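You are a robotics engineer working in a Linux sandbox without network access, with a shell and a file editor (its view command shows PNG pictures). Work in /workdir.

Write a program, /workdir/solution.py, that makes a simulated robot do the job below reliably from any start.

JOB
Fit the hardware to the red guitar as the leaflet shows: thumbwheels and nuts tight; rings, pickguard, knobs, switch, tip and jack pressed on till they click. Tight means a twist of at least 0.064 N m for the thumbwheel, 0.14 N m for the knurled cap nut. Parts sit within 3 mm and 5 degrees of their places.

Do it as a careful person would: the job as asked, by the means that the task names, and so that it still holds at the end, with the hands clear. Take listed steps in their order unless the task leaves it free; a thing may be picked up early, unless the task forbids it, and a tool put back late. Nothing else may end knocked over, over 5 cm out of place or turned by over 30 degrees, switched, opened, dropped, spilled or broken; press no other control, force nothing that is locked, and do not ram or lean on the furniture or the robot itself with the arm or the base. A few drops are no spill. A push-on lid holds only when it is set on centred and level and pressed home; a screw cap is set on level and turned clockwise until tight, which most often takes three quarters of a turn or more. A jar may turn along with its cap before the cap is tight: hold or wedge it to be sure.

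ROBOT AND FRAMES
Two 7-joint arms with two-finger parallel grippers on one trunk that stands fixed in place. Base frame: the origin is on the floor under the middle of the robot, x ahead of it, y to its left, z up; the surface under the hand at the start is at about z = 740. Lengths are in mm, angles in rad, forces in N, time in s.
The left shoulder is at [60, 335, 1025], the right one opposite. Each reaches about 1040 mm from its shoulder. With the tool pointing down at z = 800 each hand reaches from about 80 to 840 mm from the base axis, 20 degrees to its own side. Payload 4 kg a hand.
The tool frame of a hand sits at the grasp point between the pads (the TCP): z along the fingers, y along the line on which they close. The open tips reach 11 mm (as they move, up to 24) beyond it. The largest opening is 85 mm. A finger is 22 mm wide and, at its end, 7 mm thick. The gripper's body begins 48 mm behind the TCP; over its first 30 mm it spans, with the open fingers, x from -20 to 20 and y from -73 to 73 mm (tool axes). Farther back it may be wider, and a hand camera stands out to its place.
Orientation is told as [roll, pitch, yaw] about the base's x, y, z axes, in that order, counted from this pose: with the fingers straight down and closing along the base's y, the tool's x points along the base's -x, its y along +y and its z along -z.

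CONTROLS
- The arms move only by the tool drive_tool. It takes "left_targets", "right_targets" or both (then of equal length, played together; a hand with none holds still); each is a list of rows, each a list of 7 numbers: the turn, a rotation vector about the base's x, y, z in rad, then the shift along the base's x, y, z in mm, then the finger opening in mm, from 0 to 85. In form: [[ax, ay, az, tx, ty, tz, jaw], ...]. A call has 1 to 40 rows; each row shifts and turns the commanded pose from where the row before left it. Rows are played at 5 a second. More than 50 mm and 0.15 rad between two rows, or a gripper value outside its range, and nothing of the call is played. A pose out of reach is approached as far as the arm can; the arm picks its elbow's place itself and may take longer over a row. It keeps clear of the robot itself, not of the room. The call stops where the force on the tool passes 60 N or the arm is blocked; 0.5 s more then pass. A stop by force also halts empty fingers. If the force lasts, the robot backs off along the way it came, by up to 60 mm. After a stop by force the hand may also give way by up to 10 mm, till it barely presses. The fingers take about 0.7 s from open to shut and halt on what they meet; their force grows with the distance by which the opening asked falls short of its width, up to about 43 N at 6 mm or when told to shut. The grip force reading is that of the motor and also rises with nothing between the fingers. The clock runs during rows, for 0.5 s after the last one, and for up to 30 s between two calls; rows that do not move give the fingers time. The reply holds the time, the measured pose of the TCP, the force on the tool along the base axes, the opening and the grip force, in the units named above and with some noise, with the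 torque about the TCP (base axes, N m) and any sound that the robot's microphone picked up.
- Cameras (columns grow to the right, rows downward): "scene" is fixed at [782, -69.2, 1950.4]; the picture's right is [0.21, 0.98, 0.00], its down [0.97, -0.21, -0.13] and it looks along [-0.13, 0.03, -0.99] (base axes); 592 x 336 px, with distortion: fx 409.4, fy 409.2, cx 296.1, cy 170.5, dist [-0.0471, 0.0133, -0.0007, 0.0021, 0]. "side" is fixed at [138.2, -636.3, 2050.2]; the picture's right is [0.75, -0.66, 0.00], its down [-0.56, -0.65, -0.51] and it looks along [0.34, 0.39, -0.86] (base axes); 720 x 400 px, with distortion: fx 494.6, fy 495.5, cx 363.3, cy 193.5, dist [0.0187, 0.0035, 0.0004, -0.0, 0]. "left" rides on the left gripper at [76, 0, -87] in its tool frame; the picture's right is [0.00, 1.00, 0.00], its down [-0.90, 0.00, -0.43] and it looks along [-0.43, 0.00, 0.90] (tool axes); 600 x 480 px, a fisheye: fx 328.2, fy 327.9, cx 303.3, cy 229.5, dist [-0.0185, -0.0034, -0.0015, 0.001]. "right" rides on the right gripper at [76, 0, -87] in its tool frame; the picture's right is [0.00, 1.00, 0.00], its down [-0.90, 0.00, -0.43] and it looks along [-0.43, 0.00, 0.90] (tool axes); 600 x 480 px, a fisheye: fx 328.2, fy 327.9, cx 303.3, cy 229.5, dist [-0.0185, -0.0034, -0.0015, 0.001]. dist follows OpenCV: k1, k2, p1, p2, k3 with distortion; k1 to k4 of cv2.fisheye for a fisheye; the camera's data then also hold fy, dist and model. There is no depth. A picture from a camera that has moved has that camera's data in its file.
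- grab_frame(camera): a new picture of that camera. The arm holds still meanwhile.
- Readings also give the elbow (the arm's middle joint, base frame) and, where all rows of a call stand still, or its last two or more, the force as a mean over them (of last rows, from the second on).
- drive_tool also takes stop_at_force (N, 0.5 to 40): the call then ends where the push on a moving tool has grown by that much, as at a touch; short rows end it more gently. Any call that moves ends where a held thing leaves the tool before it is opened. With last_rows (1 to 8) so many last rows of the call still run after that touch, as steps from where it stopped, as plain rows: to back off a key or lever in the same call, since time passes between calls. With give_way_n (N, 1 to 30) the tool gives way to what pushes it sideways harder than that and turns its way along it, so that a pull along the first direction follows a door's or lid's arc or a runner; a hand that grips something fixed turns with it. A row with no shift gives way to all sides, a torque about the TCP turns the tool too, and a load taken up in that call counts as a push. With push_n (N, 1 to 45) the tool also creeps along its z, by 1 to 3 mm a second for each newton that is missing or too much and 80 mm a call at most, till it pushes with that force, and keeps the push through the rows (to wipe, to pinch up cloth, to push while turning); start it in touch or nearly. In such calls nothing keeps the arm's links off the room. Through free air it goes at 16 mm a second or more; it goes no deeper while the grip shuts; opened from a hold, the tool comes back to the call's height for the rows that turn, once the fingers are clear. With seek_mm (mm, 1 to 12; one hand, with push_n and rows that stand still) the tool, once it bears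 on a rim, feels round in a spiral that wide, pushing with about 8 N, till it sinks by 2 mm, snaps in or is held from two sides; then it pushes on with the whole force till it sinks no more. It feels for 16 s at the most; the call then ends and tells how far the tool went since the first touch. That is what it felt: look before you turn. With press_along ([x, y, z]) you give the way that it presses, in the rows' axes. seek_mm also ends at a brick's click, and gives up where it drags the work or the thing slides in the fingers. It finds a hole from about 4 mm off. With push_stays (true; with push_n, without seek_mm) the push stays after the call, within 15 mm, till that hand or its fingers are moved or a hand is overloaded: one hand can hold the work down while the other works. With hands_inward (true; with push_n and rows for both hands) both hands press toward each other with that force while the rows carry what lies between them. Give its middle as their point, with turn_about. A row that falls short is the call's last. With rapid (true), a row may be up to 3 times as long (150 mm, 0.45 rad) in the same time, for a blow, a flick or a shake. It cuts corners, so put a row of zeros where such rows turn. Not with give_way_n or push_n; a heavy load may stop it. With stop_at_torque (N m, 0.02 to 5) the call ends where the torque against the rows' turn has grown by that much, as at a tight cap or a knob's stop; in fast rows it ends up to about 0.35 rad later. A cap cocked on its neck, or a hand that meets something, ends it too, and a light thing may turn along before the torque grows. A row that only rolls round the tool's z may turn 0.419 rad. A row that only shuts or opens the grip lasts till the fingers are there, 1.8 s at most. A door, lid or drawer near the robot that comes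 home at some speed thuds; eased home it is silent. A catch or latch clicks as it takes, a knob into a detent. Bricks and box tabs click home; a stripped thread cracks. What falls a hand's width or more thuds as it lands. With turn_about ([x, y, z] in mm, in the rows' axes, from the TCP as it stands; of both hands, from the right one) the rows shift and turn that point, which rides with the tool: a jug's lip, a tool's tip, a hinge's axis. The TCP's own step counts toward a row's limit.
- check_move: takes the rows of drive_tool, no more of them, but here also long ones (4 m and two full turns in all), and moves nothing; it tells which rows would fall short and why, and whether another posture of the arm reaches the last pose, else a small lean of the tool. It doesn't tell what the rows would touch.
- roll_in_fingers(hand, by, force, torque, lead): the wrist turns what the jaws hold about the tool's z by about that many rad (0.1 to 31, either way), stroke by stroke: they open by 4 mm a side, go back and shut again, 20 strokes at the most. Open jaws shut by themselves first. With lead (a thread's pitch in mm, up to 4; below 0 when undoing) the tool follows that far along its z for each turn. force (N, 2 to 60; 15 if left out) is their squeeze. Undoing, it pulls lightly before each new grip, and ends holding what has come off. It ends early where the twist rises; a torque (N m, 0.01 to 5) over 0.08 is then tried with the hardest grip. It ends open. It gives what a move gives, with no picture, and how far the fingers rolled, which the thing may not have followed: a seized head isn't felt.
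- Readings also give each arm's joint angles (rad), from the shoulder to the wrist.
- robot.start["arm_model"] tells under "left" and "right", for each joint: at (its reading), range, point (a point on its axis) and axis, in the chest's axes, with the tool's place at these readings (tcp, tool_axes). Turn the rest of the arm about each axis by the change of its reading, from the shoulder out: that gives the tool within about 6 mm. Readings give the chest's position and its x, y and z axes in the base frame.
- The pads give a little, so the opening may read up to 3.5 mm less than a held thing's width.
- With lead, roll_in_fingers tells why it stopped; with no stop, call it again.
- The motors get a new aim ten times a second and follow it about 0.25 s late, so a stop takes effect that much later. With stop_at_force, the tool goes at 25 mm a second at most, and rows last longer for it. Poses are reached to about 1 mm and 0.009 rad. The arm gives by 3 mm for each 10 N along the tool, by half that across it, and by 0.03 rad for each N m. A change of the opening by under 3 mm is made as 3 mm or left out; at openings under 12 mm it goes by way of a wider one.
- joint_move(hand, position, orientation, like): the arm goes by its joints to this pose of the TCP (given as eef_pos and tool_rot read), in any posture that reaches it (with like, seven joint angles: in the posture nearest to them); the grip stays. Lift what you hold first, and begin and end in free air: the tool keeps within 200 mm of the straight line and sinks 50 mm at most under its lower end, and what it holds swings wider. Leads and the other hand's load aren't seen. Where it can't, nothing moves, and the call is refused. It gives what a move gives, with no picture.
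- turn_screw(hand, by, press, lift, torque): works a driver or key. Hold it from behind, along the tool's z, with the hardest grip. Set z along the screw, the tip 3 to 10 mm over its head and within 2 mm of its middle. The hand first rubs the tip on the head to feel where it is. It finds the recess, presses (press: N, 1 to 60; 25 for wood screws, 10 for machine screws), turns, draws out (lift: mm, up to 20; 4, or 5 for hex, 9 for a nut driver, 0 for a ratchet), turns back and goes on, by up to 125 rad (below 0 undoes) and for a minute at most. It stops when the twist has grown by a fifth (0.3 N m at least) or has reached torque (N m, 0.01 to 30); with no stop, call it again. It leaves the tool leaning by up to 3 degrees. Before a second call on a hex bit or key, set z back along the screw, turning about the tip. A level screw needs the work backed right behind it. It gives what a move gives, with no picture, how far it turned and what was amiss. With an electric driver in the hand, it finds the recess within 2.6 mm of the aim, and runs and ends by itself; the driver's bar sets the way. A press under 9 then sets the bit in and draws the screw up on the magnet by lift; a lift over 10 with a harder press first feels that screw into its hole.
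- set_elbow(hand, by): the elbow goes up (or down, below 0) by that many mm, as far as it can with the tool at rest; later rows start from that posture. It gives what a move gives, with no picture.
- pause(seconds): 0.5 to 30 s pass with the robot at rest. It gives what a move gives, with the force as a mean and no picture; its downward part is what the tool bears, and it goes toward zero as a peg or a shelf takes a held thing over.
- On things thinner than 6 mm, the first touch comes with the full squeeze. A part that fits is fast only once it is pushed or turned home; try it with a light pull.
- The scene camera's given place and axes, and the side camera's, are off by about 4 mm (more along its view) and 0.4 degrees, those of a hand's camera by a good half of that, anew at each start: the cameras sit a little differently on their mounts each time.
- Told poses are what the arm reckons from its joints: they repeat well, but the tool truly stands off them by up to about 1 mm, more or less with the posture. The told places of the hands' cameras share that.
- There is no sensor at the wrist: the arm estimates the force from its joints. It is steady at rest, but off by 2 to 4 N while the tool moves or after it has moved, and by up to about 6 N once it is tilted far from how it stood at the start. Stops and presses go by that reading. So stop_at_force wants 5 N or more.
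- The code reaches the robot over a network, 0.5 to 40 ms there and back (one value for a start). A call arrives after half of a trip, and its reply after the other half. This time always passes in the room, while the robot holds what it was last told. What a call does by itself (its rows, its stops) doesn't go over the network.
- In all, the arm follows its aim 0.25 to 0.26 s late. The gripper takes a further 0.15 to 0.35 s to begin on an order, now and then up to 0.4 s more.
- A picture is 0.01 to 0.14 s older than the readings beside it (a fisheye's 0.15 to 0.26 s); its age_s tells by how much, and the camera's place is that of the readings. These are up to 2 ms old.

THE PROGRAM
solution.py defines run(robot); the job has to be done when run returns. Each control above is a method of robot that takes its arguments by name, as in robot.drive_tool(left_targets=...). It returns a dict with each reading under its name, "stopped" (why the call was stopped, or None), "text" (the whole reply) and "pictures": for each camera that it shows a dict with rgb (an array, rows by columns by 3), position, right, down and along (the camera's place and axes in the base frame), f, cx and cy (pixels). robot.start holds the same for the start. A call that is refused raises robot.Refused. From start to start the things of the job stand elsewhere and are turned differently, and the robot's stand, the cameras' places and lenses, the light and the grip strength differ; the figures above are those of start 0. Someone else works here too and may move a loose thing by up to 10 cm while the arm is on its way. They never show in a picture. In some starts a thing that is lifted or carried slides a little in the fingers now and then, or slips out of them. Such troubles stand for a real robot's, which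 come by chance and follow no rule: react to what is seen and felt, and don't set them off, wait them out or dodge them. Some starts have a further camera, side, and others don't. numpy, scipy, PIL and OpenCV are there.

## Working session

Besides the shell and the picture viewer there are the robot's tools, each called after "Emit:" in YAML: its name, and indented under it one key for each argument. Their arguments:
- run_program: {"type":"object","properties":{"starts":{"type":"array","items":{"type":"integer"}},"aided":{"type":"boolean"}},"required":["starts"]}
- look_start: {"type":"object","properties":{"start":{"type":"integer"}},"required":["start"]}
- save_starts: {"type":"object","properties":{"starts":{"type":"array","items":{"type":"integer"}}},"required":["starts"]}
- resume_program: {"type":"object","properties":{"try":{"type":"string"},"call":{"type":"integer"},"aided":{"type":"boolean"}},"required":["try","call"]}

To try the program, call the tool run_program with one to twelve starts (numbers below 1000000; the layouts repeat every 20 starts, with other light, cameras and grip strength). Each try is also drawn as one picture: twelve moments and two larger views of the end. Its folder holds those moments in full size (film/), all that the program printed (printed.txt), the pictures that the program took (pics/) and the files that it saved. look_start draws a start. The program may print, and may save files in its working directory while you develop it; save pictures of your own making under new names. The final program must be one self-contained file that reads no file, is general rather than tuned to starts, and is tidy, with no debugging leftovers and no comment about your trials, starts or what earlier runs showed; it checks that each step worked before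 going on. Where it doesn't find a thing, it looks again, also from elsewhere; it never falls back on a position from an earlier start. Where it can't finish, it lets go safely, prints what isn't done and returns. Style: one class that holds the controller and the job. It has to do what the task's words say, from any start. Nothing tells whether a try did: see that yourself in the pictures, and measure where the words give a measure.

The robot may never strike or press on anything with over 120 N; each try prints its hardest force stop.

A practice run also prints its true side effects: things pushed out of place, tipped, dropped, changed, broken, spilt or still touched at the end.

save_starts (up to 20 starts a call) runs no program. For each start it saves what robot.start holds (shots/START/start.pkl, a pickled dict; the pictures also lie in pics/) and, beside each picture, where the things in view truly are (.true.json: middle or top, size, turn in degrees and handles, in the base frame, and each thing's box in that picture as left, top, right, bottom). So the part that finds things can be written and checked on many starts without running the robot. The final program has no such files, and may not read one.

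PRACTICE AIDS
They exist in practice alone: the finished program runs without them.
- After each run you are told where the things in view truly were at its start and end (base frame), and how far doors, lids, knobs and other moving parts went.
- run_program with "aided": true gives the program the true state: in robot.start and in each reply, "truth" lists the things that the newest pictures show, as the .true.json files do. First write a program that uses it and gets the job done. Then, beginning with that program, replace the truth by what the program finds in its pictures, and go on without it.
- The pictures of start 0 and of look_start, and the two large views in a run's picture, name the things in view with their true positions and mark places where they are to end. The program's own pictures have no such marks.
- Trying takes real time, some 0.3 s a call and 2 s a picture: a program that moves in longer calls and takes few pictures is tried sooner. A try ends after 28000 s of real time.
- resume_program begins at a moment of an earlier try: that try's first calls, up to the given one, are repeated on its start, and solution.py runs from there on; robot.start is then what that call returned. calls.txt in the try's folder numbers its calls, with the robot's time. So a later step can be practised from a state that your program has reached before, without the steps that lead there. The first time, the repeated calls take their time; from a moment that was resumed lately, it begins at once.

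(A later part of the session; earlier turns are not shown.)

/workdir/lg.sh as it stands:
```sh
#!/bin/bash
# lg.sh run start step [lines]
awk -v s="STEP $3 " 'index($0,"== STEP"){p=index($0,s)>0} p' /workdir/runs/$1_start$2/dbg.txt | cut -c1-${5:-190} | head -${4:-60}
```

View /workdir/v/a.png

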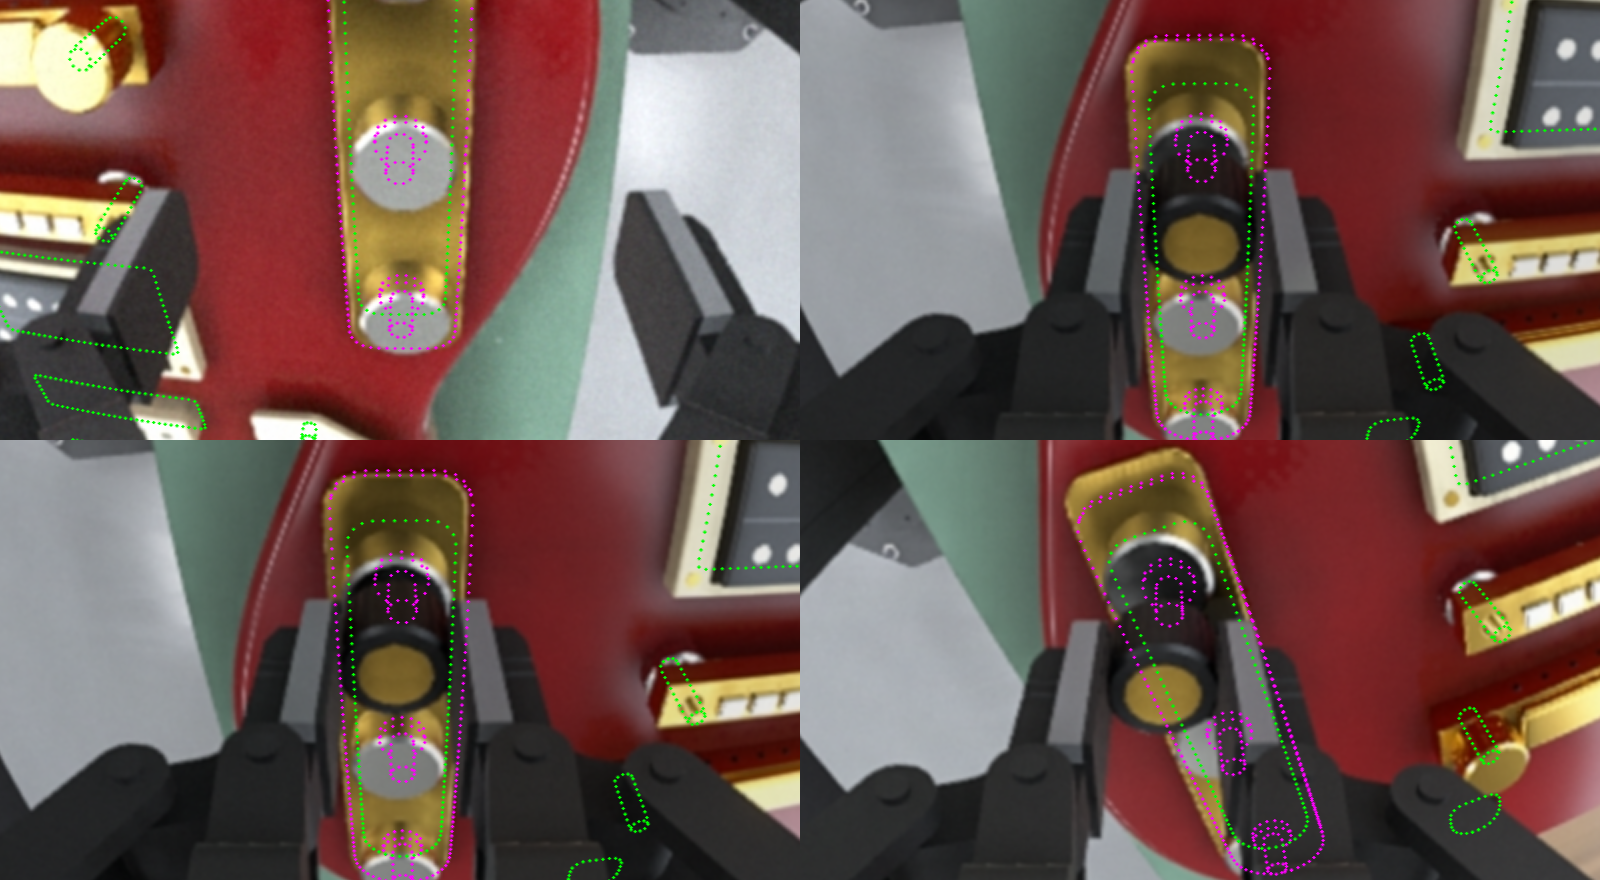

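```bash
cd /workdir && for k in 14 15 16; do echo "step $k"; for s in 200 202 203 204 205 206 207 208 209 210 211; do ./lg.sh 030 $s $k 60 | grep -E "push|snap|confirm" | awk '/push/{gsub(/[\[\],]/,""); printf "%s:(%s %s %s) ",$4,$(NF-5),$(NF-4),$(NF-3)} /snap/{printf "SNAP "} /confirm/{print $4,$5,$6,$7}'; done; done
```

```text
step 14
6:(38.3 -111.3 10.9) 14:(37.9 -110.8 9.1) SNAP 20:(37.7 -110.6 8.4) 0.67 [-0.3 0.4 0.6]
6:(37.3 -111.3 9.1) 14:(37.3 -111.3 9.0) SNAP 20:(37.1 -111.3 7.7) 0.70 [-0.3 0.6 0.4]
6:(37.7 -110.6 9.1) 14:(37.7 -110.6 8.9) SNAP 20:(37.6 -110.7 8.0) 0.70 [-0.1 0.2 0.4]
6:(37.0 -110.9 9.3) 14:(37.0 -110.9 9.1) SNAP 20:(36.7 -110.8 7.9) 0.59 [-0.5 0.3 0.1]
6:(37.9 -111.1 15.2) 14:(37.8 -110.3 9.0) SNAP 20:(37.8 -110.4 7.9) 0.70 [-0.5 0.0 0.2]
6:(37.8 -110.6 8.9) 14:(37.8 -110.5 8.7) SNAP 20:(37.7 -110.7 7.7) 0.68 [-0.3 0.2 0.5]
6:(38.0 -110.4 9.6) 14:(38.0 -110.3 9.4) SNAP 20:(37.7 -110.5 8.4) 0.67 [-0.2 0.2 0.5]
6:(38.8 -111.0 9.8) 14:(38.9 -110.9 9.5) SNAP 20:(38.8 -111.1 8.7) 0.72 [-0.2 -0.0 0.8]
6:(38.4 -110.4 9.6) 14:(37.9 -110.1 9.4) SNAP 20:(37.9 -110.4 8.5) 0.70 [-0.2 0.4 0.4]
6:(37.2 -111.2 9.7) 14:(37.2 -111.2 9.5) SNAP 20:(37.2 -111.3 8.5) 0.74 [-0.4 0.4 0.5]
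6:(37.1 -111.0 8.8) 14:(37.1 -110.8 8.7) SNAP 20:(37.2 -110.9 7.6) 0.61 [-0.4 0.3 -0.0]
step 15
6:(88.0 -110.7 10.0) 14:(87.8 -110.4 9.6) SNAP 20:(88.0 -110.3 8.6) 0.70 [0.1 0.6 0.5]
6:(87.5 -111.7 9.7) 14:(87.5 -111.7 9.5) SNAP 20:(87.7 -112.1 8.3) 0.70 [-0.1 -0.4 0.8]
6:(87.5 -110.9 9.5) 14:(87.5 -110.7 9.4) SNAP 20:(88.0 -110.8 8.4) 0.69 [-0.5 0.3 0.5]
6:(87.9 -111.2 9.5) 14:(87.9 -111.2 9.3) SNAP 20:(87.9 -111.2 8.0) 0.72 [-0.3 -0.2 0.5]
6:(88.0 -110.2 15.2) 14:(87.6 -109.8 8.8) SNAP 20:(87.7 -110.3 7.8) 0.66 [-0.5 -0.1 0.1]
6:(87.4 -111.2 9.1) 14:(87.5 -111.1 8.9) SNAP 20:(87.6 -110.7 7.9) 0.67 [-0.1 0.5 0.5]
6:(88.0 -111.2 18.5) 10:(87.9 -110.9 9.8) 14:(87.6 -110.9 9.4) SNAP 20:(87.4 -110.8 8.5) 0.53 [0.2 -0.0 0.2]
6:(88.3 -110.3 8.8) 14:(88.2 -110.4 8.6) SNAP 20:(88.2 -110.6 7.8) 0.76 [-0.3 -0.2 0.5]
6:(88.2 -111.3 10.1) 14:(88.2 -111.2 9.9) SNAP 20:(88.1 -111.3 8.5) 0.67 [-0.1 -0.4 0.6]
6:(87.2 -111.3 9.5) 14:(87.1 -111.2 9.3) SNAP 20:(87.1 -111.3 8.5) 0.71 [-0.4 0.0 0.5]
6:(86.8 -111.5 18.0) 10:(88.1 -110.3 9.3) 14:(88.0 -110.2 9.1) SNAP 20:(87.7 -110.7 8.4) 0.73 [0.6 0.6 0.8]
step 16
6:(137.5 -110.3 9.5) 14:(137.5 -110.1 9.4) SNAP 20:(137.9 -110.1 8.5) 0.71 [0.1 0.4 0.5]
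6:(137.5 -111.8 18.3) 10:(138.9 -111.0 9.5) 14:(138.6 -110.7 9.2) SNAP 20:(138.3 -110.8 7.9) 0.68 [0.1 0.2 0.6]
6:(138.4 -110.8 9.2) 14:(138.6 -110.7 9.0) SNAP 20:(138.5 -110.7 8.0) 0.68 [-0.0 0.3 0.4]
6:(137.8 -110.8 9.5) 14:(137.7 -110.7 9.3) SNAP 20:(137.6 -110.5 7.1) 0.72 [-0.1 0.3 0.3]
6:(138.3 -110.2 10.1) 14:(137.9 -110.0 9.0) SNAP 20:(138.0 -110.6 8.1) 0.62 [-0.3 -0.2 0.3]
6:(137.5 -110.9 17.7) 10:(138.9 -110.1 9.3) 14:(138.7 -110.0 8.9) SNAP 20:(138.8 -110.1 7.9) 0.70 [0.3 -0.1 0.7]
6:(137.4 -110.8 9.1) 14:(137.4 -110.8 8.9) SNAP 20:(137.6 -110.9 7.8) 0.71 [0.2 0.6 0.6]
6:(137.5 -111.0 9.5) 14:(137.5 -110.8 9.4) SNAP 20:(138.0 -111.1 8.1) 0.77 [-0.1 -0.2 0.6]
6:(138.6 -111.5 12.2) 14:(138.6 -110.9 9.4) SNAP 20:(138.4 -111.0 8.4) 0.67 [-0.1 -0.1 0.6]
6:(137.9 -110.5 9.1) 14:(137.6 -110.5 8.9) SNAP 20:(137.7 -110.6 7.9) 0.69 [-0.2 -0.1 0.5]
6:(137.3 -111.4 9.7) 14:(137.2 -111.2 9.6) SNAP 20:(137.4 -111.4 8.7) 0.59 [0.7 0.3 0.6]
```

```bash
cd /workdir && ls && wc -l src/*.py && cat build.sh
```

```text
base.py
both.sh
build.sh
cal1.py
cal2.py
cal3.py
cal4.py
cal5.py
cal6.py
cam.py
corr13.pkl
dbg.py
dev.py
ims.py
lg.sh
mont.py
o1.py
o10.py
o11.py
o12.py
o2.py
o3.py
o4.py
o5.py
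o6.py
o7.py
o8.py
o9.py
p1.py
pics
prep.py
q1.py
q2.py
r1.py
r10.py
r11.py
r2.py
r3.py
r4.py
r5.py
r6.py
r7.py
r8.py
r9.py
runs
s1.py
shots
sm.sh
solution.py
src
start0
t1.py
t2.py
t3.py
u1.py
u10.py
u11.py
u2.py
u3.py
u4.py
u5.py
u6.py
u7.py
u8.py
u9.py
v
w1.py
w2.py
w2.sh
w3.py
x1.py
x2.py
x3.py
   215 src/a_geom.py
   140 src/b_see.py
   239 src/c_parts.py
    66 src/ca_tint.py
   388 src/cb_find.py
    58 src/d_arm.py
   340 src/e_plan.py
   623 src/f_job.py
  2069 total
#!/bin/bash
# ./build.sh      -> final solution.py ; ./build.sh dbg [extra.py] -> with debug wrapper
cd /workdir
cat src/a_geom.py src/b_see.py src/c_parts.py src/ca_tint.py src/cb_find.py src/d_arm.py src/e_plan.py src/f_job.py > solution.py
if [ "$1" = dbg ]; then cat dbg.py $2 >> solution.py; fi
python -m pyflakes solution.py 2>/dev/null; python -c "import ast;ast.parse(open('solution.py').read())"
```

```bash
cd /workdir && cat src/f_job.py | sed -n 1,420p
```

```text
class GuitarJob:
    """Drives one hand at a time, keeps a map of the table, and fits the parts in the leaflet's order.

    A step that goes wrong raises RuntimeError; the part is then looked for and taken anew."""

    def __init__(self, robot):
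        self.robot, self.state = robot, robot.start
        self.hand, self.aim, self.jaw = None, None, 85.0
        self.mounts = {}
        self.guitar = self.cells = self.table = self.clutter = self.free = None
        self.loose, self.fitted = [], []
        self.load = self.last_seen = None
        self.clicked, self.misses = False, 0

    # The job

    def run(self):
        try:
            self.survey()
            for number, step in enumerate(STEPS, 1):
                self.install(step)
                print(f"{number} of {len(STEPS)}: the {step.name} is fitted")
        except (RuntimeError, LookupError, self.robot.Refused) as trouble:
            print(f"Not done ({trouble}):", ", ".join(step.name for step in STEPS[len(self.fitted):]))
        self.finish()

    def install(self, step):
        """Fits one part; where it lies badly for that, it is first set down in a better way or dragged free."""
        troubles, stuck = 0, False
        for _ in range(28):
            try:
                if self.load:
                    self.put_aside()
                thing = self.locate(step.name)
                task = thing.name, thing.pose, self.seat(step), self.scene(thing)
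                if self.misses > 1:
                    self.drag(thing)
                elif (self.on_guitar(thing) or not stuck) and (plan := best_fitting(*task)):
                    return self.fit_part(step, thing, plan)
                elif plan := plan_staging(*task, troubles):
                    self.take_hold(thing, plan)
                    self.lift(False)
                    self.set_down(plan.spot)
                else:
                    self.drag(thing)
                stuck = False
            except (RuntimeError, self.robot.Refused) as trouble:
                print(f"The {step.name}: {trouble}")
                troubles += 1
                stuck = troubles % 3 == 0
        raise RuntimeError(f"the {step.name} could not be fitted")

    def fit_part(self, step, thing, plan):
        """Takes a part to its seat and makes it fast; one that holds fast on its seat already stays there."""
        self.take_hold(thing, plan)
        self.clicked = not self.lift(length((thing.pose - self.seat(step))[:2, 3]) < 3)
        if not self.clicked:
            self.put_on(step)
        self.confirm(step, self.pose() @ self.load.held, self.fasten(step))

    def finish(self):
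        """Sets down what is still held and takes the hand away."""
        try:
            if self.load:
                self.put_aside()
            self.park()
        except (RuntimeError, self.robot.Refused) as trouble:
            print(f"The hand could not be cleared: {trouble}")

    # The map

    def ground(self, things=()):
        """The heights of the table, the boards and the guitar, with some things on them."""
        def outline(points):
            return carry(self.guitar, np.pad(points, ((0, 0), (0, 1))))

        ground = fill(self.table.copy(), self.cells, outline(GUITAR_OUTLINE), TABLE + BODY)
        for hollow in (*CAVITIES.values(), NECK_POCKET):
            fill(ground, self.cells, outline(hollow), TABLE + BODY - HOLLOW)
        stamp(ground, self.cells, POSTS + PEGS, self.guitar)
        for shape, pose in things:
            stamp(ground, self.cells, shape.solids, pose)
        return ground

    def scene(self, but=None):
        clutter = np.where(self.clutter > 0, self.clutter, -np.inf)
        return scene_of(self.cells, np.maximum(self.ground(self.things(but)), clutter))

    def things(self, but=None):
        """The shapes and poses of the known parts."""
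        things = [(SHAPES[part.name], self.guitar @ part.pose) for part in self.fitted if part is not but]
        return things + [(SHAPES[thing.name], thing.pose) for thing in self.loose if thing is not but]

    def site(self, views, name, but=None):
        """What it takes to make out a named part in some views."""
        things = self.things(but)
        known = things + [(fixture, self.guitar) for fixture in FIXTURES]
        return SimpleNamespace(
            views=[explained(view, known, name) for view in views], cells=self.cells,
            ground=np.maximum(self.ground(things[:len(self.fitted)]), TABLE), tops=np.maximum(self.ground(things), TABLE),
            others=things + [(wall, self.guitar) for wall in WALLS])

    def enter(self, name, pose):
        """Puts a part that the hand has let go of on the map, as the one to go on with."""
        self.loose.append(SimpleNamespace(name=name, pose=settled(name, pose), sure=1.0, rivals=[], first=True))

    def on_guitar(self, thing):
        place = carry(inverse(self.guitar), middle_of(thing))
        return cv2.pointPolygonTest(GUITAR_OUTLINE.astype(np.float32), tuple(place[:2]), False) > 0

    def unfitted(self):
        return {step.name for step in STEPS[len(self.fitted):]}

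    def guitar_shape(self):
        """A model of the guitar with what has been fitted to it."""
        bare = guitar_model([part.name for part in self.fitted])
        return above(joined([(bare, np.eye(4))] + [(SHAPES[part.name], part.pose) for part in self.fitted]), -0.2)

    def carrier(self, step):
        return next((part for part in self.fitted if part.name == step.on), None)

    def seat(self, step):
        return self.guitar @ (self.carrier(step).pose @ step.seat if step.on else step.seat)

    # Looking

    def look(self):
        """A calibrated view from the working hand, which is at rest."""
        view = make_view(self.robot.grab_frame(camera=self.hand)["pictures"][self.hand])
        view.tool = self.aim = self.pose()
        place_view(view, view.tool @ self.mounts[self.hand] if self.hand in self.mounts else view.told)
        gripper_shade(view, view.tool, self.width())
        read_tints(view)
        return view

    def look_at(self, point, heading, distance):
        """A view of a point, from the nearer hand unless the other has a much better one."""
        hands = sorted(SIDE, key=lambda hand: length(point[:2] - (60, 335 * SIDE[hand])) - 120 * (hand == self.hand))
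        scene = self.scene()
        plans = [plan_view(hand, point, heading, distance, self.mounts[hand], scene) for hand in hands]
        other = int(plans[1][0] < plans[0][0] - 1.5)
        if plans[other][1] is None:
            raise RuntimeError("it is out of the cameras' reach")
        self.use(hands[other])
        self.travel(plans[other][1])
        return self.look()

    def survey(self):
        """Looks over the table, calibrates both hand cameras, and maps the guitar, the boards and the parts."""
        for hand in ("left", "right"):
            self.use(hand)
        self.park()
        shape, views = guitar_model(), []
        for x, y in ((450, -40), (600, -40), (450, 100), (450, -180)):
            self.move(tool((x, y, 980)))
            guitar, share = find_guitar([self.look()], shape)
            if share > 0.45:
                break
        else:
            raise RuntimeError("the guitar was not found")
        for hand in ("right", "left"):
            self.use(hand)
            views += self.sweep(guitar[:2, 3])
        self.guitar, _ = find_guitar(views, shape)
        self.cells = grid(self.guitar[:2, 3] - (300, 740), self.guitar[:2, 3] + (460, 740), 2)
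        self.table, self.clutter, self.free = find_ground(views, self.cells, self.guitar)
        self.discover(views, self.ground() <= TABLE + BOARD)

    def sweep(self, middle):
        """Views of the working hand's half of the table; the finger pads in them calibrate its camera."""
        side, views = SIDE[self.hand], []
        poses = [tool((x, 40 * side, 980)) for x in (450, 600)]
        poses += [tool((middle[0] + x, middle[1] + y * side, 930), 0, 0.25 * (x > 0))
                  for x, y in ((0, 330), (-130, 330), (-130, 500), (0, 500), (130, 500), (130, 330))]
        for pose in poses:
            self.move(pose)
            views.append(self.look())
        self.move(poses[2])
        told = inverse(views[0].tool) @ views[0].told
        mount, share = camera_mount(views[2:], told, self.width())
        self.mounts[self.hand] = mount if share > 0.5 else told
        for view in views:
            place_view(view, view.tool @ self.mounts[self.hand])
            gripper_shade(view, view.tool, self.width())
            read_tints(view)
        return views

    def discover(self, views, where, sought=None):
        """Adds the parts that some views show on some cells to the map.

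        Faint things and those on the guitar count only as the kind that is sought, and that kind comes first."""
        site = self.site(views, sought)
        found = find_parts(self.unfitted(), self.free & where, site)
        if sought:
            found += find_parts({sought}, self.free & where, site, lost=True)
        for thing, *rivals in found:
            known = any(length(middle_of(other) - middle_of(thing)) < 8 for other in self.loose)
            if not known and (thing.name == sought or not self.on_guitar(thing)):
                thing.rivals, thing.first = rivals[:3], thing.name == sought
                self.loose.append(thing)
                self.clutter[shadow(self.cells, thing.name, thing.pose, 10) & self.free] = 0

    def search_near(self, name, heading):
        """Looks for a part around the place where it was last seen."""
        middle, self.last_seen = self.last_seen, None
        views = [self.look_at(middle, heading + by, 260) for by in all_round(3)]
        self.discover(views, np.linalg.norm(self.cells.places - middle[:2], axis=2) < 170, name)

    def search_table(self, name, heading, afresh):
        """Looks for a part all over the table, and perhaps maps all loose parts anew."""
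        places = ((0, 100), (-130, 300), (-130, 480), (20, 480), (170, 480), (170, 300), (20, 300))
        points = [self.guitar[:3, 3] + (x, side * y, -BODY) for side in (-1, 1) for x, y in places]
        views = [self.look_at(point, heading + number, 280) for number, point in enumerate(points)]
        if afresh:
            self.loose = []
        self.discover(views, True, name)

    def locate(self, name):
        """A loose part of a kind, seen from close by; a missing one is looked for from ever new sides."""
        def may_be(thing):
            return any(reading.name == name and reading.sure > 0.6 * thing.sure for reading in [thing] + thing.rivals)

        for number in range(6):
            if self.last_seen is not None and number % 3 < 2:
                self.search_near(name, 1.0 * number)
            elif number:
                self.search_table(name, 2.0 * number, number > 3)
            while doubted := list(filter(may_be, self.loose)):
                thing = self.inspect(max(doubted, key=lambda thing: (thing.name == name, thing.first, thing.sure)))
                if thing and thing.name == name:
                    self.loose = [other for other in self.loose if other is thing or not self.on_guitar(other)]
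                    return thing
        raise LookupError(f"no {name} is to be seen")

    def inspect(self, thing):
        """Looks at a loose thing from two sides and corrects the map; returns what lies there, if anything."""
        middle, radius = middle_of(thing), SHAPES[thing.name].radius
        outward = middle[:2] - (60, np.sign(middle[1]) * 335)
        heading = np.arctan2(*thing.pose[1::-1, 2]) if abs(thing.pose[2, 2]) < 0.7 else np.arctan2(*outward[::-1]) - PI / 2
        views = [self.look_at(middle, heading + by, 125 + 0.8 * radius) for by in (0, PI)]
        self.loose = [other for other in self.loose if other is not thing]
        site = self.site(views, thing.name)
        readings = [examine(guess.name, guess.pose, site) for guess in [thing] + thing.rivals]
        readings += [examine(thing.name, pose, site) for pose in variants(thing, site)]
        if max(reading.sure for reading in readings) < 0.3:
            near = np.linalg.norm(self.cells.places - middle[:2], axis=2) < radius + 25
            readings += sum(find_parts(self.unfitted(), near, site), [])
            readings += [examine(thing.name, pose, site) for pose in every_way(thing.name, middle, site)]
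            readings = polished(readings, site)
        readings = [reading for reading in readings
                    if reading.name == thing.name or reading.sure > 0.13 and not self.on_guitar(reading)]
        best = max(readings, key=lambda reading: reading.sure)
        if best.sure < np.clip(0.3 * thing.sure, FAINT, 0.13):
            self.last_seen = middle if thing.sure > 0.12 else None
            return None
        best = max((reading for reading in readings if reading.name == best.name),
                   key=lambda reading: reading.sure * bore_odds(reading.name, reading.pose, views))
        if best.name == TWO_FACED and best.pose[:3, 2] @ (thing.pose[:3, 2] if thing.name == TWO_FACED else UP) < 0:
            best.pose = turned_over(best.name, best.pose)
        best.pose, best.rivals, best.first = settled(best.name, best.pose), [], thing.first
        self.report = sorted(readings, key=lambda reading: -reading.sure)
        self.loose.append(best)
        return best

    def sight_guitar(self, view, others):
        """Corrects the guitar's pose from a close view; tells whether the view shows it there."""
        shape, flat = self.guitar_shape(), level(*self.guitar[:2, 3], TABLE + BODY, yaw_of(self.guitar))
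        pose, share = fit(shape, flat, [view], (0.0015, 0.0015, 0.01, 2, 2, 0.3), (5, 3, 2, 2), others)
        if share < 0.3:
            starts = [shifted(flat, (x, y, 0)) for x in (-6, 0, 6) for y in (-6, 0, 6)]
            pose, share = max((fit(shape, start, [view], (0.0015, 0.0015, 0.04, 6, 6, 0.3), (10, 6, 4, 3, 2, 2), others)
                               for start in starts), key=lambda result: result[1])
        if share > 0.25:
            self.guitar = pose
        return share > 0.25

    def sight_load(self, view):
        """Corrects the held part's pose in the hand; tells how far it lies from where it was gripped.

        A fit from farther off counts only if it lies elsewhere in the picture and is clearly the better one."""
        load, shape = self.load, SHAPES[self.load.name]
        gripped, ends = view.tool @ load.gripped, np.vstack([(0, 0, 0), shape.middle])
        spin = 0.001 if load.hold.across is None else 0.03
        fits = [fit(shape, view.tool @ load.held, [view], (0.03, 0.03, spin, 1, 1, 0.5), (5, 4, 3, 2, 2),
                    expected=gripped)]
        shown = project(view, carry(fits[0][0], ends))
        for x, z in ((-6, -5), (-3, -2), (0, 4), (0, 8), (3, 2), (6, 5)):
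            pose, share = fit(shape, view.tool @ frame((x, 0, z)) @ load.gripped, [view], (0.1, 0.1, spin, 2, 2, 2))
            if farthest(project(view, carry(pose, ends)), shown) > 4 and share > 1.05 * fits[0][1]:
                fits.append((pose, share / 1.2))
        pose, share = max(fits, key=lambda result: result[1] * np.prod(
            np.add(likeness(shape, result[0], [view]), (0.1, 0.2))))
        load.held = inverse(view.tool) @ pose
        return farthest(carry(pose, ends), carry(gripped, ends)), share

    # Handling

    def hover(self, pose, opening):
        """Takes the open hand over a pose, as close as there is room, and gives the view from there."""
        over = shifted(pose, 40 * UP)
        self.travel(shifted(over, max(8 - hand_room(self.scene(), over, 85, 85, True), 0) * UP))
        view = self.look()
        self.grip(opening)
        return view

    def doubt(self, thing, why):
        """The trouble that a part could not be taken: what lies there is to be looked at anew."""
        self.misses += 1
        thing.sure, self.last_seen = 0.4 * thing.sure, middle_of(thing)
        return RuntimeError(why)

    def take_hold(self, thing, plan):
        """Checks from above that a part still lies there, and grips it."""
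        shape, hold = SHAPES[thing.name], plan.hold
        self.use(plan.hand)
        site = self.site([self.hover(thing.pose @ plan.grasp, plan.opening)], thing.name, thing)
        if examine(thing.name, thing.pose, site).sure < min(0.05, 0.2 * thing.sure):
            raise self.doubt(thing, "it is no longer where it was seen")
        pose, _ = fit(shape, thing.pose, site.views, (0.002, 0.002, 0.03, 1.5, 1.5, 0.1), (5, 4, 3, 2, 2),
                      close_to(shape, thing.pose, site.others))
        grasp = pose @ plan.grasp
        way_in = unit(UP - grasp[2, 1] * grasp[:3, 1])
        self.move(shifted(grasp, 36 * way_in))
        self.move(grasp, step=5, stop_at_force=9)
        if length(self.pose()[:3, 3] - grasp[:3, 3]) > 2.5:
            self.move(shifted(grasp, 36 * way_in), step=10)
            raise self.doubt(thing, "the fingers met something on their way to it")
        self.grip(0)
        if not hold.width - 4.5 < self.width() < plan.width + 2.5:
            self.grip(plan.opening)
            raise self.doubt(thing, "the fingers did not close on it")
        held = squeezed(hold, pose, self.pose()) if self.width() < hold.width + 2.5 else inverse(self.pose()) @ pose
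        self.load = SimpleNamespace(name=thing.name, hold=hold, held=held, gripped=held, width=self.width())
        self.loose = [other for other in self.loose if other is not thing]

    def lift(self, seated):
        """Lifts the gripped part with a light pull; tells whether it came. Only a seated one may hold fast."""
        start = self.aim
        self.move(shifted(start, 10 * UP), step=2.5, settle=0, stop_at_force=10)
        came = not self.state["stopped"]
        if not came:
            self.move(start, step=2.5)
        if not came and not seated:
            self.enter(self.load.name, self.pose() @ self.load.held)
            self.let_go(8)
            raise self.doubt(self.loose[-1], "it is caught on something")
        self.misses = 0
        return came

    def drag(self, thing):
        """Slides a part that can't be gripped where it lies into the open, with the fingertips on its top."""
        self.misses = 0
        plan = plan_drag(thing.name, thing.pose, self.scene(thing))
        if not plan:
            raise self.doubt(thing, "the hands can't get at it")
        hand, pose, shift = plan
        self.use(hand)
        self.hover(pose, 0)
        self.move(shifted(pose, 20 * UP), step=10, settle=0, stop_at_force=9)
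        self.move(shifted(pose, -6 * UP), step=2, settle=0, stop_at_force=6)
        touched = self.state["stopped"] and self.aim[2, 3] < pose[2, 3] + 12
        if touched:
            self.move(shifted(self.aim, shift), step=4, push_n=6, press_along=[0, 0, -1])
            thing.pose = shifted(thing.pose, shift)
        self.ease()
        self.move(shifted(self.aim, 30 * UP), step=10, settle=0)
        if not touched:
            raise self.doubt(thing, "the fingertips did not find it")

    def set_down(self, pose):
        """Lowers the held part to a pose on a flat top and lets go of it."""
        self.travel(shifted(pose @ inverse(self.load.held), 18 * UP))
        self.sight_load(self.look())
        self.move(shifted(self.aim, -21 * UP), step=2, settle=0, stop_at_force=6)
        name, pose = self.load.name, self.pose() @ self.load.held
        self.let_go(10)
        self.enter(name, pose)

    def put_aside(self):
        """Sets the held part down on the nearest free place."""
        load, scene = self.load, self.scene()
        for lean in KINDS[load.name].lies:
            rest = laid_down(load.name, load.held, lean)
            places = [] if rest is None else spots(self.hand, load.name, load.hold, load.held, rest, scene, self.aim[:3, 3], self.hand)
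            if places:
                return self.set_down(places[0])
        raise RuntimeError("there is no place to set it down")

    def let_go(self, spare):
        """Takes the push off, opens the fingers a little and draws them up."""
        width, self.load = self.width(), None
        self.ease()
        self.grip(width + spare)
        self.aim = self.pose()
        self.move(shifted(self.aim, 30 * UP), step=10, settle=0)

    def over(self, step, height):
        """The hand pose near its present one that holds the part at a height above its seat."""
        load, seat = self.load, self.seat(step)
        repeats = KINDS[load.name].repeats
        yaw = yaw_of(inverse(seat) @ self.aim @ load.held)
        return seat @ level(0, 0, height, round(yaw / repeats) * repeats if repeats else yaw) @ inverse(load.held)

    def height(self, step):
        return (inverse(self.seat(step)) @ self.pose() @ self.load.held)[2, 3]

    def put_on(self, step):
        """Brings the held part over its seat, lines it up by sight and lowers it till it rests there."""
        fits = FITS[step.name]
        caught = fits.rest + min(0.55 * (fits.entry - fits.rest), 2) if fits.click is None else fits.entry - 2.5
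        poses, costs = seatings(self.hand, step.name, self.load.held, self.seat(step), self.scene())
        self.travel(shifted(poses[costs.argmin()], (fits.entry + 10) * UP))
        for _ in range(3):
            for height in (fits.entry + 4, fits.entry + 2):
                self.line_up(step)
                self.move(self.over(step, height), step=10)
            self.move(self.over(step, fits.rest - 5), step=2, settle=0, stop_at_force=7)
            self.bear_down()
```

```bash
cd /workdir && cat src/f_job.py | sed -n 420,640p
```

```text
            self.bear_down()
            if self.height(step) > caught:
                self.push(10, seek_mm=3)
                self.bear_down()
            upside_down = step.name == TWO_FACED and self.height(step) < 0.4 * fits.rest
            if self.height(step) < caught and not upside_down:
                return
            self.ease()
            self.move(self.over(step, fits.entry + 8), step=5)
            if upside_down:
                self.load.held = self.load.gripped = turned_over(step.name, self.load.held)
                raise RuntimeError("its thread does not take this way up")
        raise RuntimeError("it does not go onto its seat")

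    def line_up(self, step):
        """Sights the held part and what it goes onto in one picture."""
        view = self.look()
        slid, share = self.sight_load(view)
        if slid > 2 or share < 0.2 or abs(self.width() - self.load.width) > 2:
            raise RuntimeError("it has slid in the fingers")
        others = [(SHAPES[step.name], view.tool @ self.load.held)]
        if not self.sight_guitar(view, others):
            self.move(shifted(self.aim, 160 * UP))
            guitar, share = find_guitar([self.look()], self.guitar_shape())
            self.guitar = guitar if share > 0.35 else self.guitar
            raise RuntimeError("the guitar is no longer where it was seen")
        if step.on:
            part = self.carrier(step)
            shape = above(SHAPES[part.name], -part.pose[2, 3] - 0.2)
            pose, share = fit(shape, self.guitar @ part.pose, [view], (0.001, 0.001, 0.004, 0.5, 0.5, 0.05), (3, 2, 2),
                              others + close_to(shape, self.guitar @ part.pose, self.things(part)))
            if share > 0.25:
                part.pose = inverse(self.guitar) @ pose

    def fasten(self, step):
        """Makes the held part fast on its seat and lets go of it; tells whether it was felt or heard to be."""
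        fits = FITS[step.name]
        if fits.torque:
            return self.screw_down(step)
        if fits.click is not None:
            return self.press_home(step)
        self.let_go(7)
        return True

    def screw_down(self, step):
        """Turns the part down its thread till it has twice stood well over the twist that makes it tight."""
        fits, seat = FITS[step.name], self.seat(step)
        rise = self.pose()[2, 3] - seat[2, 3] - self.height(step)
        to_go, stops = min(self.height(step), fits.rest), 0
        self.ease()
        self.load = None
        for _ in range(8):
            self.hear(self.robot.roll_in_fingers(hand=self.hand, by=min(25.0, 2 * PI * max(to_go, 0) / PITCH + 6),
                                                 force=15, torque=fits.torque, lead=PITCH))
            self.aim, self.jaw = self.pose(), self.width()
            to_go -= PITCH * float(self.state.get("fingers rolled", 0)) / (2 * PI)
            stopped = self.state["stopped"] or ""
            stops += ("twist" in stopped or "too hard" in stopped) and to_go < 1
            if stops == 2 or to_go < -4 or "nothing" in stopped:
                break
            self.move(tool(seat[:3, 3] + (rise + max(to_go, 0)) * UP, lean_and_spin(self.aim)[1]), step=5)
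        self.move(shifted(self.aim, 30 * UP), step=10, settle=0)
        return stops == 2

    def press_home(self, step):
        """Presses harder and harder till the part clicks: in the grip, and failing that with the fingertips."""
        for force in (14, 20, 26, 32):
            if not self.clicked:
                self.push(force)
        self.let_go(7)
        if not self.clicked:
            opening, seat = FITS[step.name].click, self.seat(step)
            top = seat[2, 3] + SHAPES[step.name].skin[:, 2].max() + fingertip(opening)
            self.move(frame((*self.aim[:2, 3], top + 12), self.aim[:3, :3]), step=10)
            self.grip(opening)
            self.move(shifted(self.aim, -40 * UP), step=2, settle=0, stop_at_force=7)
            for force in (20, 30, 40):
                if not self.clicked:
                    self.push(force)
            self.ease()
            self.move(shifted(self.aim, 30 * UP), step=10, settle=0)
        return self.clicked

    def confirm(self, step, released, fast):
        """Checks in pictures that a part sits on its seat, and enters it on the map."""
        repeats = KINDS[step.name].repeats
        turned = level(0, 0, 0, round(yaw_of(inverse(self.seat(step)) @ released) / repeats) * repeats if repeats else 0)
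        self.grip(85)
        views = []
        for heading in (None, PI / 2, -PI / 2) if fast else ():
            views.append(self.look() if heading is None else self.look_at(self.seat(step)[:3, 3], heading, 150))
            self.sight_guitar(views[-1], [(SHAPES[step.name], self.seat(step))])
            seat = self.seat(step) @ turned
            shape = above(SHAPES[step.name], self.guitar[2, 3] - seat[2, 3] - 0.2)
            pose, share = fit(shape, seat, views, (0.02, 0.02, 0.02 if repeats else 0.001, 1, 1, 1), (6, 4, 3, 2, 2),
                              close_to(shape, seat, self.things()))
            self.report = (share, (inverse(seat) @ pose)[:3, 3], tilt_of(inverse(seat) @ pose))
            if share > 0.25 and length(pose[:3, 3] - seat[:3, 3]) < 2.2 and tilt_of(pose) < 0.07:
                self.loose = [thing for thing in self.loose if not self.on_guitar(thing)]
                self.fitted.append(SimpleNamespace(name=step.name, pose=inverse(self.guitar) @ seat))
                return
        self.enter(step.name, released)
        raise RuntimeError("it does not sit on its seat" if fast else "it did not come fast")

    # Moving

    def pose(self):
        turned = Rotation.from_euler("xyz", self.state[f"{self.hand}_tool_rot"]).as_matrix()
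        return frame(self.state[f"{self.hand}_eef_pos"], turned @ POINTING_DOWN)

    def width(self):
        return float(np.clip(self.state[f"{self.hand}_grip_width"], 0, 85.3))

    def twist(self):
        return PI - self.state[f"{self.hand}_joint angles"][6]

    def hear(self, reply):
        self.state = reply
        self.clicked |= any(sound in str(reply.get("heard")) for sound in ("snap", "click"))

    def twisted(self, by):
        """Whether the elbow stands more than some angle off the side on which the plans count on it."""
        return abs(wrap(self.state[f"{self.hand}_joint angles"][2] + SWIVEL)) > by

    def use(self, hand):
        """Makes a hand the working one; the other waits at its side."""
        if self.hand and (hand != self.hand or self.twisted(1.5)):
            self.park()
        if hand != self.hand:
            self.hand, self.jaw = hand, 85.0
            self.aim = self.pose()

    def park(self):
        """Takes the working hand to its side, and its arm into a plain posture."""
        place, yaw = [330, 560 * SIDE[self.hand], 1000], 1.5 * SIDE[self.hand]
        if self.cells is None:
            self.move(tool(place, yaw))
        else:
            self.travel(tool(place, yaw))
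        if self.twisted(0.4):
            with suppress(self.robot.Refused):
                self.hear(self.robot.joint_move(hand=self.hand, position=place, orientation=[0, 0, yaw], like=PARKED))
            self.aim = self.pose()

    def move(self, pose, jaw=None, step=48, settle=2, **options):
        """Takes the working hand straight to a pose and lets it settle there for some rows."""
        self.jaw = float(np.clip(self.jaw if jaw is None else jaw, 0, 85))
        poses = [*way_between(self.hand, self.aim, pose, self.twist(), step), *[pose] * settle]
        rows = [[*map(float, turn_of(b @ inverse(a))), *map(float, (b - a)[:3, 3]), self.jaw]
                for a, b in zip(poses, poses[1:])]
        for first in range(0, len(rows), 40):
            self.hear(self.robot.drive_tool(**{f"{self.hand}_targets": rows[first:first + 40]}, **options))
            if self.state["stopped"]:
                break
        astray = length((self.pose() - pose)[:3, 3]) + 50 * length(turn_of(self.pose() @ inverse(pose)))
        self.aim = self.pose() if self.state["stopped"] or "push_n" in options or astray > 4 else pose
        if self.load and (self.width() < 1.5 or "left the tool" in (self.state["stopped"] or "")):
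            self.load, self.last_seen = None, np.r_[self.aim[:2, 3], TABLE + BOARD]
            raise RuntimeError("it slipped out of the fingers")
        if self.state["stopped"] and not options:
            raise RuntimeError(f"the arm {self.state['stopped']}")

    def grip(self, opening):
        self.move(self.aim, opening, settle=3)

    def push(self, force, **options):
        self.move(self.aim, settle=6, push_n=force, press_along=[0, 0, -1], **options)

    def bear_down(self):
        """Pushes lightly till the hand sinks no further."""
        for _ in range(4):
            height = self.pose()[2, 3]
            self.push(6)
            if height - self.pose()[2, 3] < 2.5:
                return

    def ease(self):
        """Draws the commanded pose back by as much as the arm gives under its push."""
        push = self.state[f"{self.hand}_contact_force"][2]
        if push > 2:
            self.move(shifted(self.aim, GIVE * push * UP), settle=1)
            self.aim = self.pose()

    def travel(self, goal):
        """Takes the working hand to a pose over all that is in the way; an empty hand arrives wide open."""
        width = round(self.width())
        points = np.vstack(hand_points(width, width) + (carry(self.load.held, SHAPES[self.load.name].skin),)
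                           if self.load else hand_points(85, 0))
        corners = plan_route(self.hand, self.aim, goal, self.twist(), self.scene(), points)
        step = 28 if self.load else 48
        for number, corner in enumerate(corners):
            if length(corner - self.aim) > 0.01 and length(corner - goal) > 0.01:
                self.move(corner, step=step, settle=0)
            if number == 0 and not self.load and self.jaw < 85:
                self.move(self.aim, 85, settle=0)
        for _ in range(3):
            self.move(goal, step=step)
            if self.aim is goal:
                return
        raise RuntimeError("the arm does not get there")


def run(robot):
    GuitarJob(robot).run()
```

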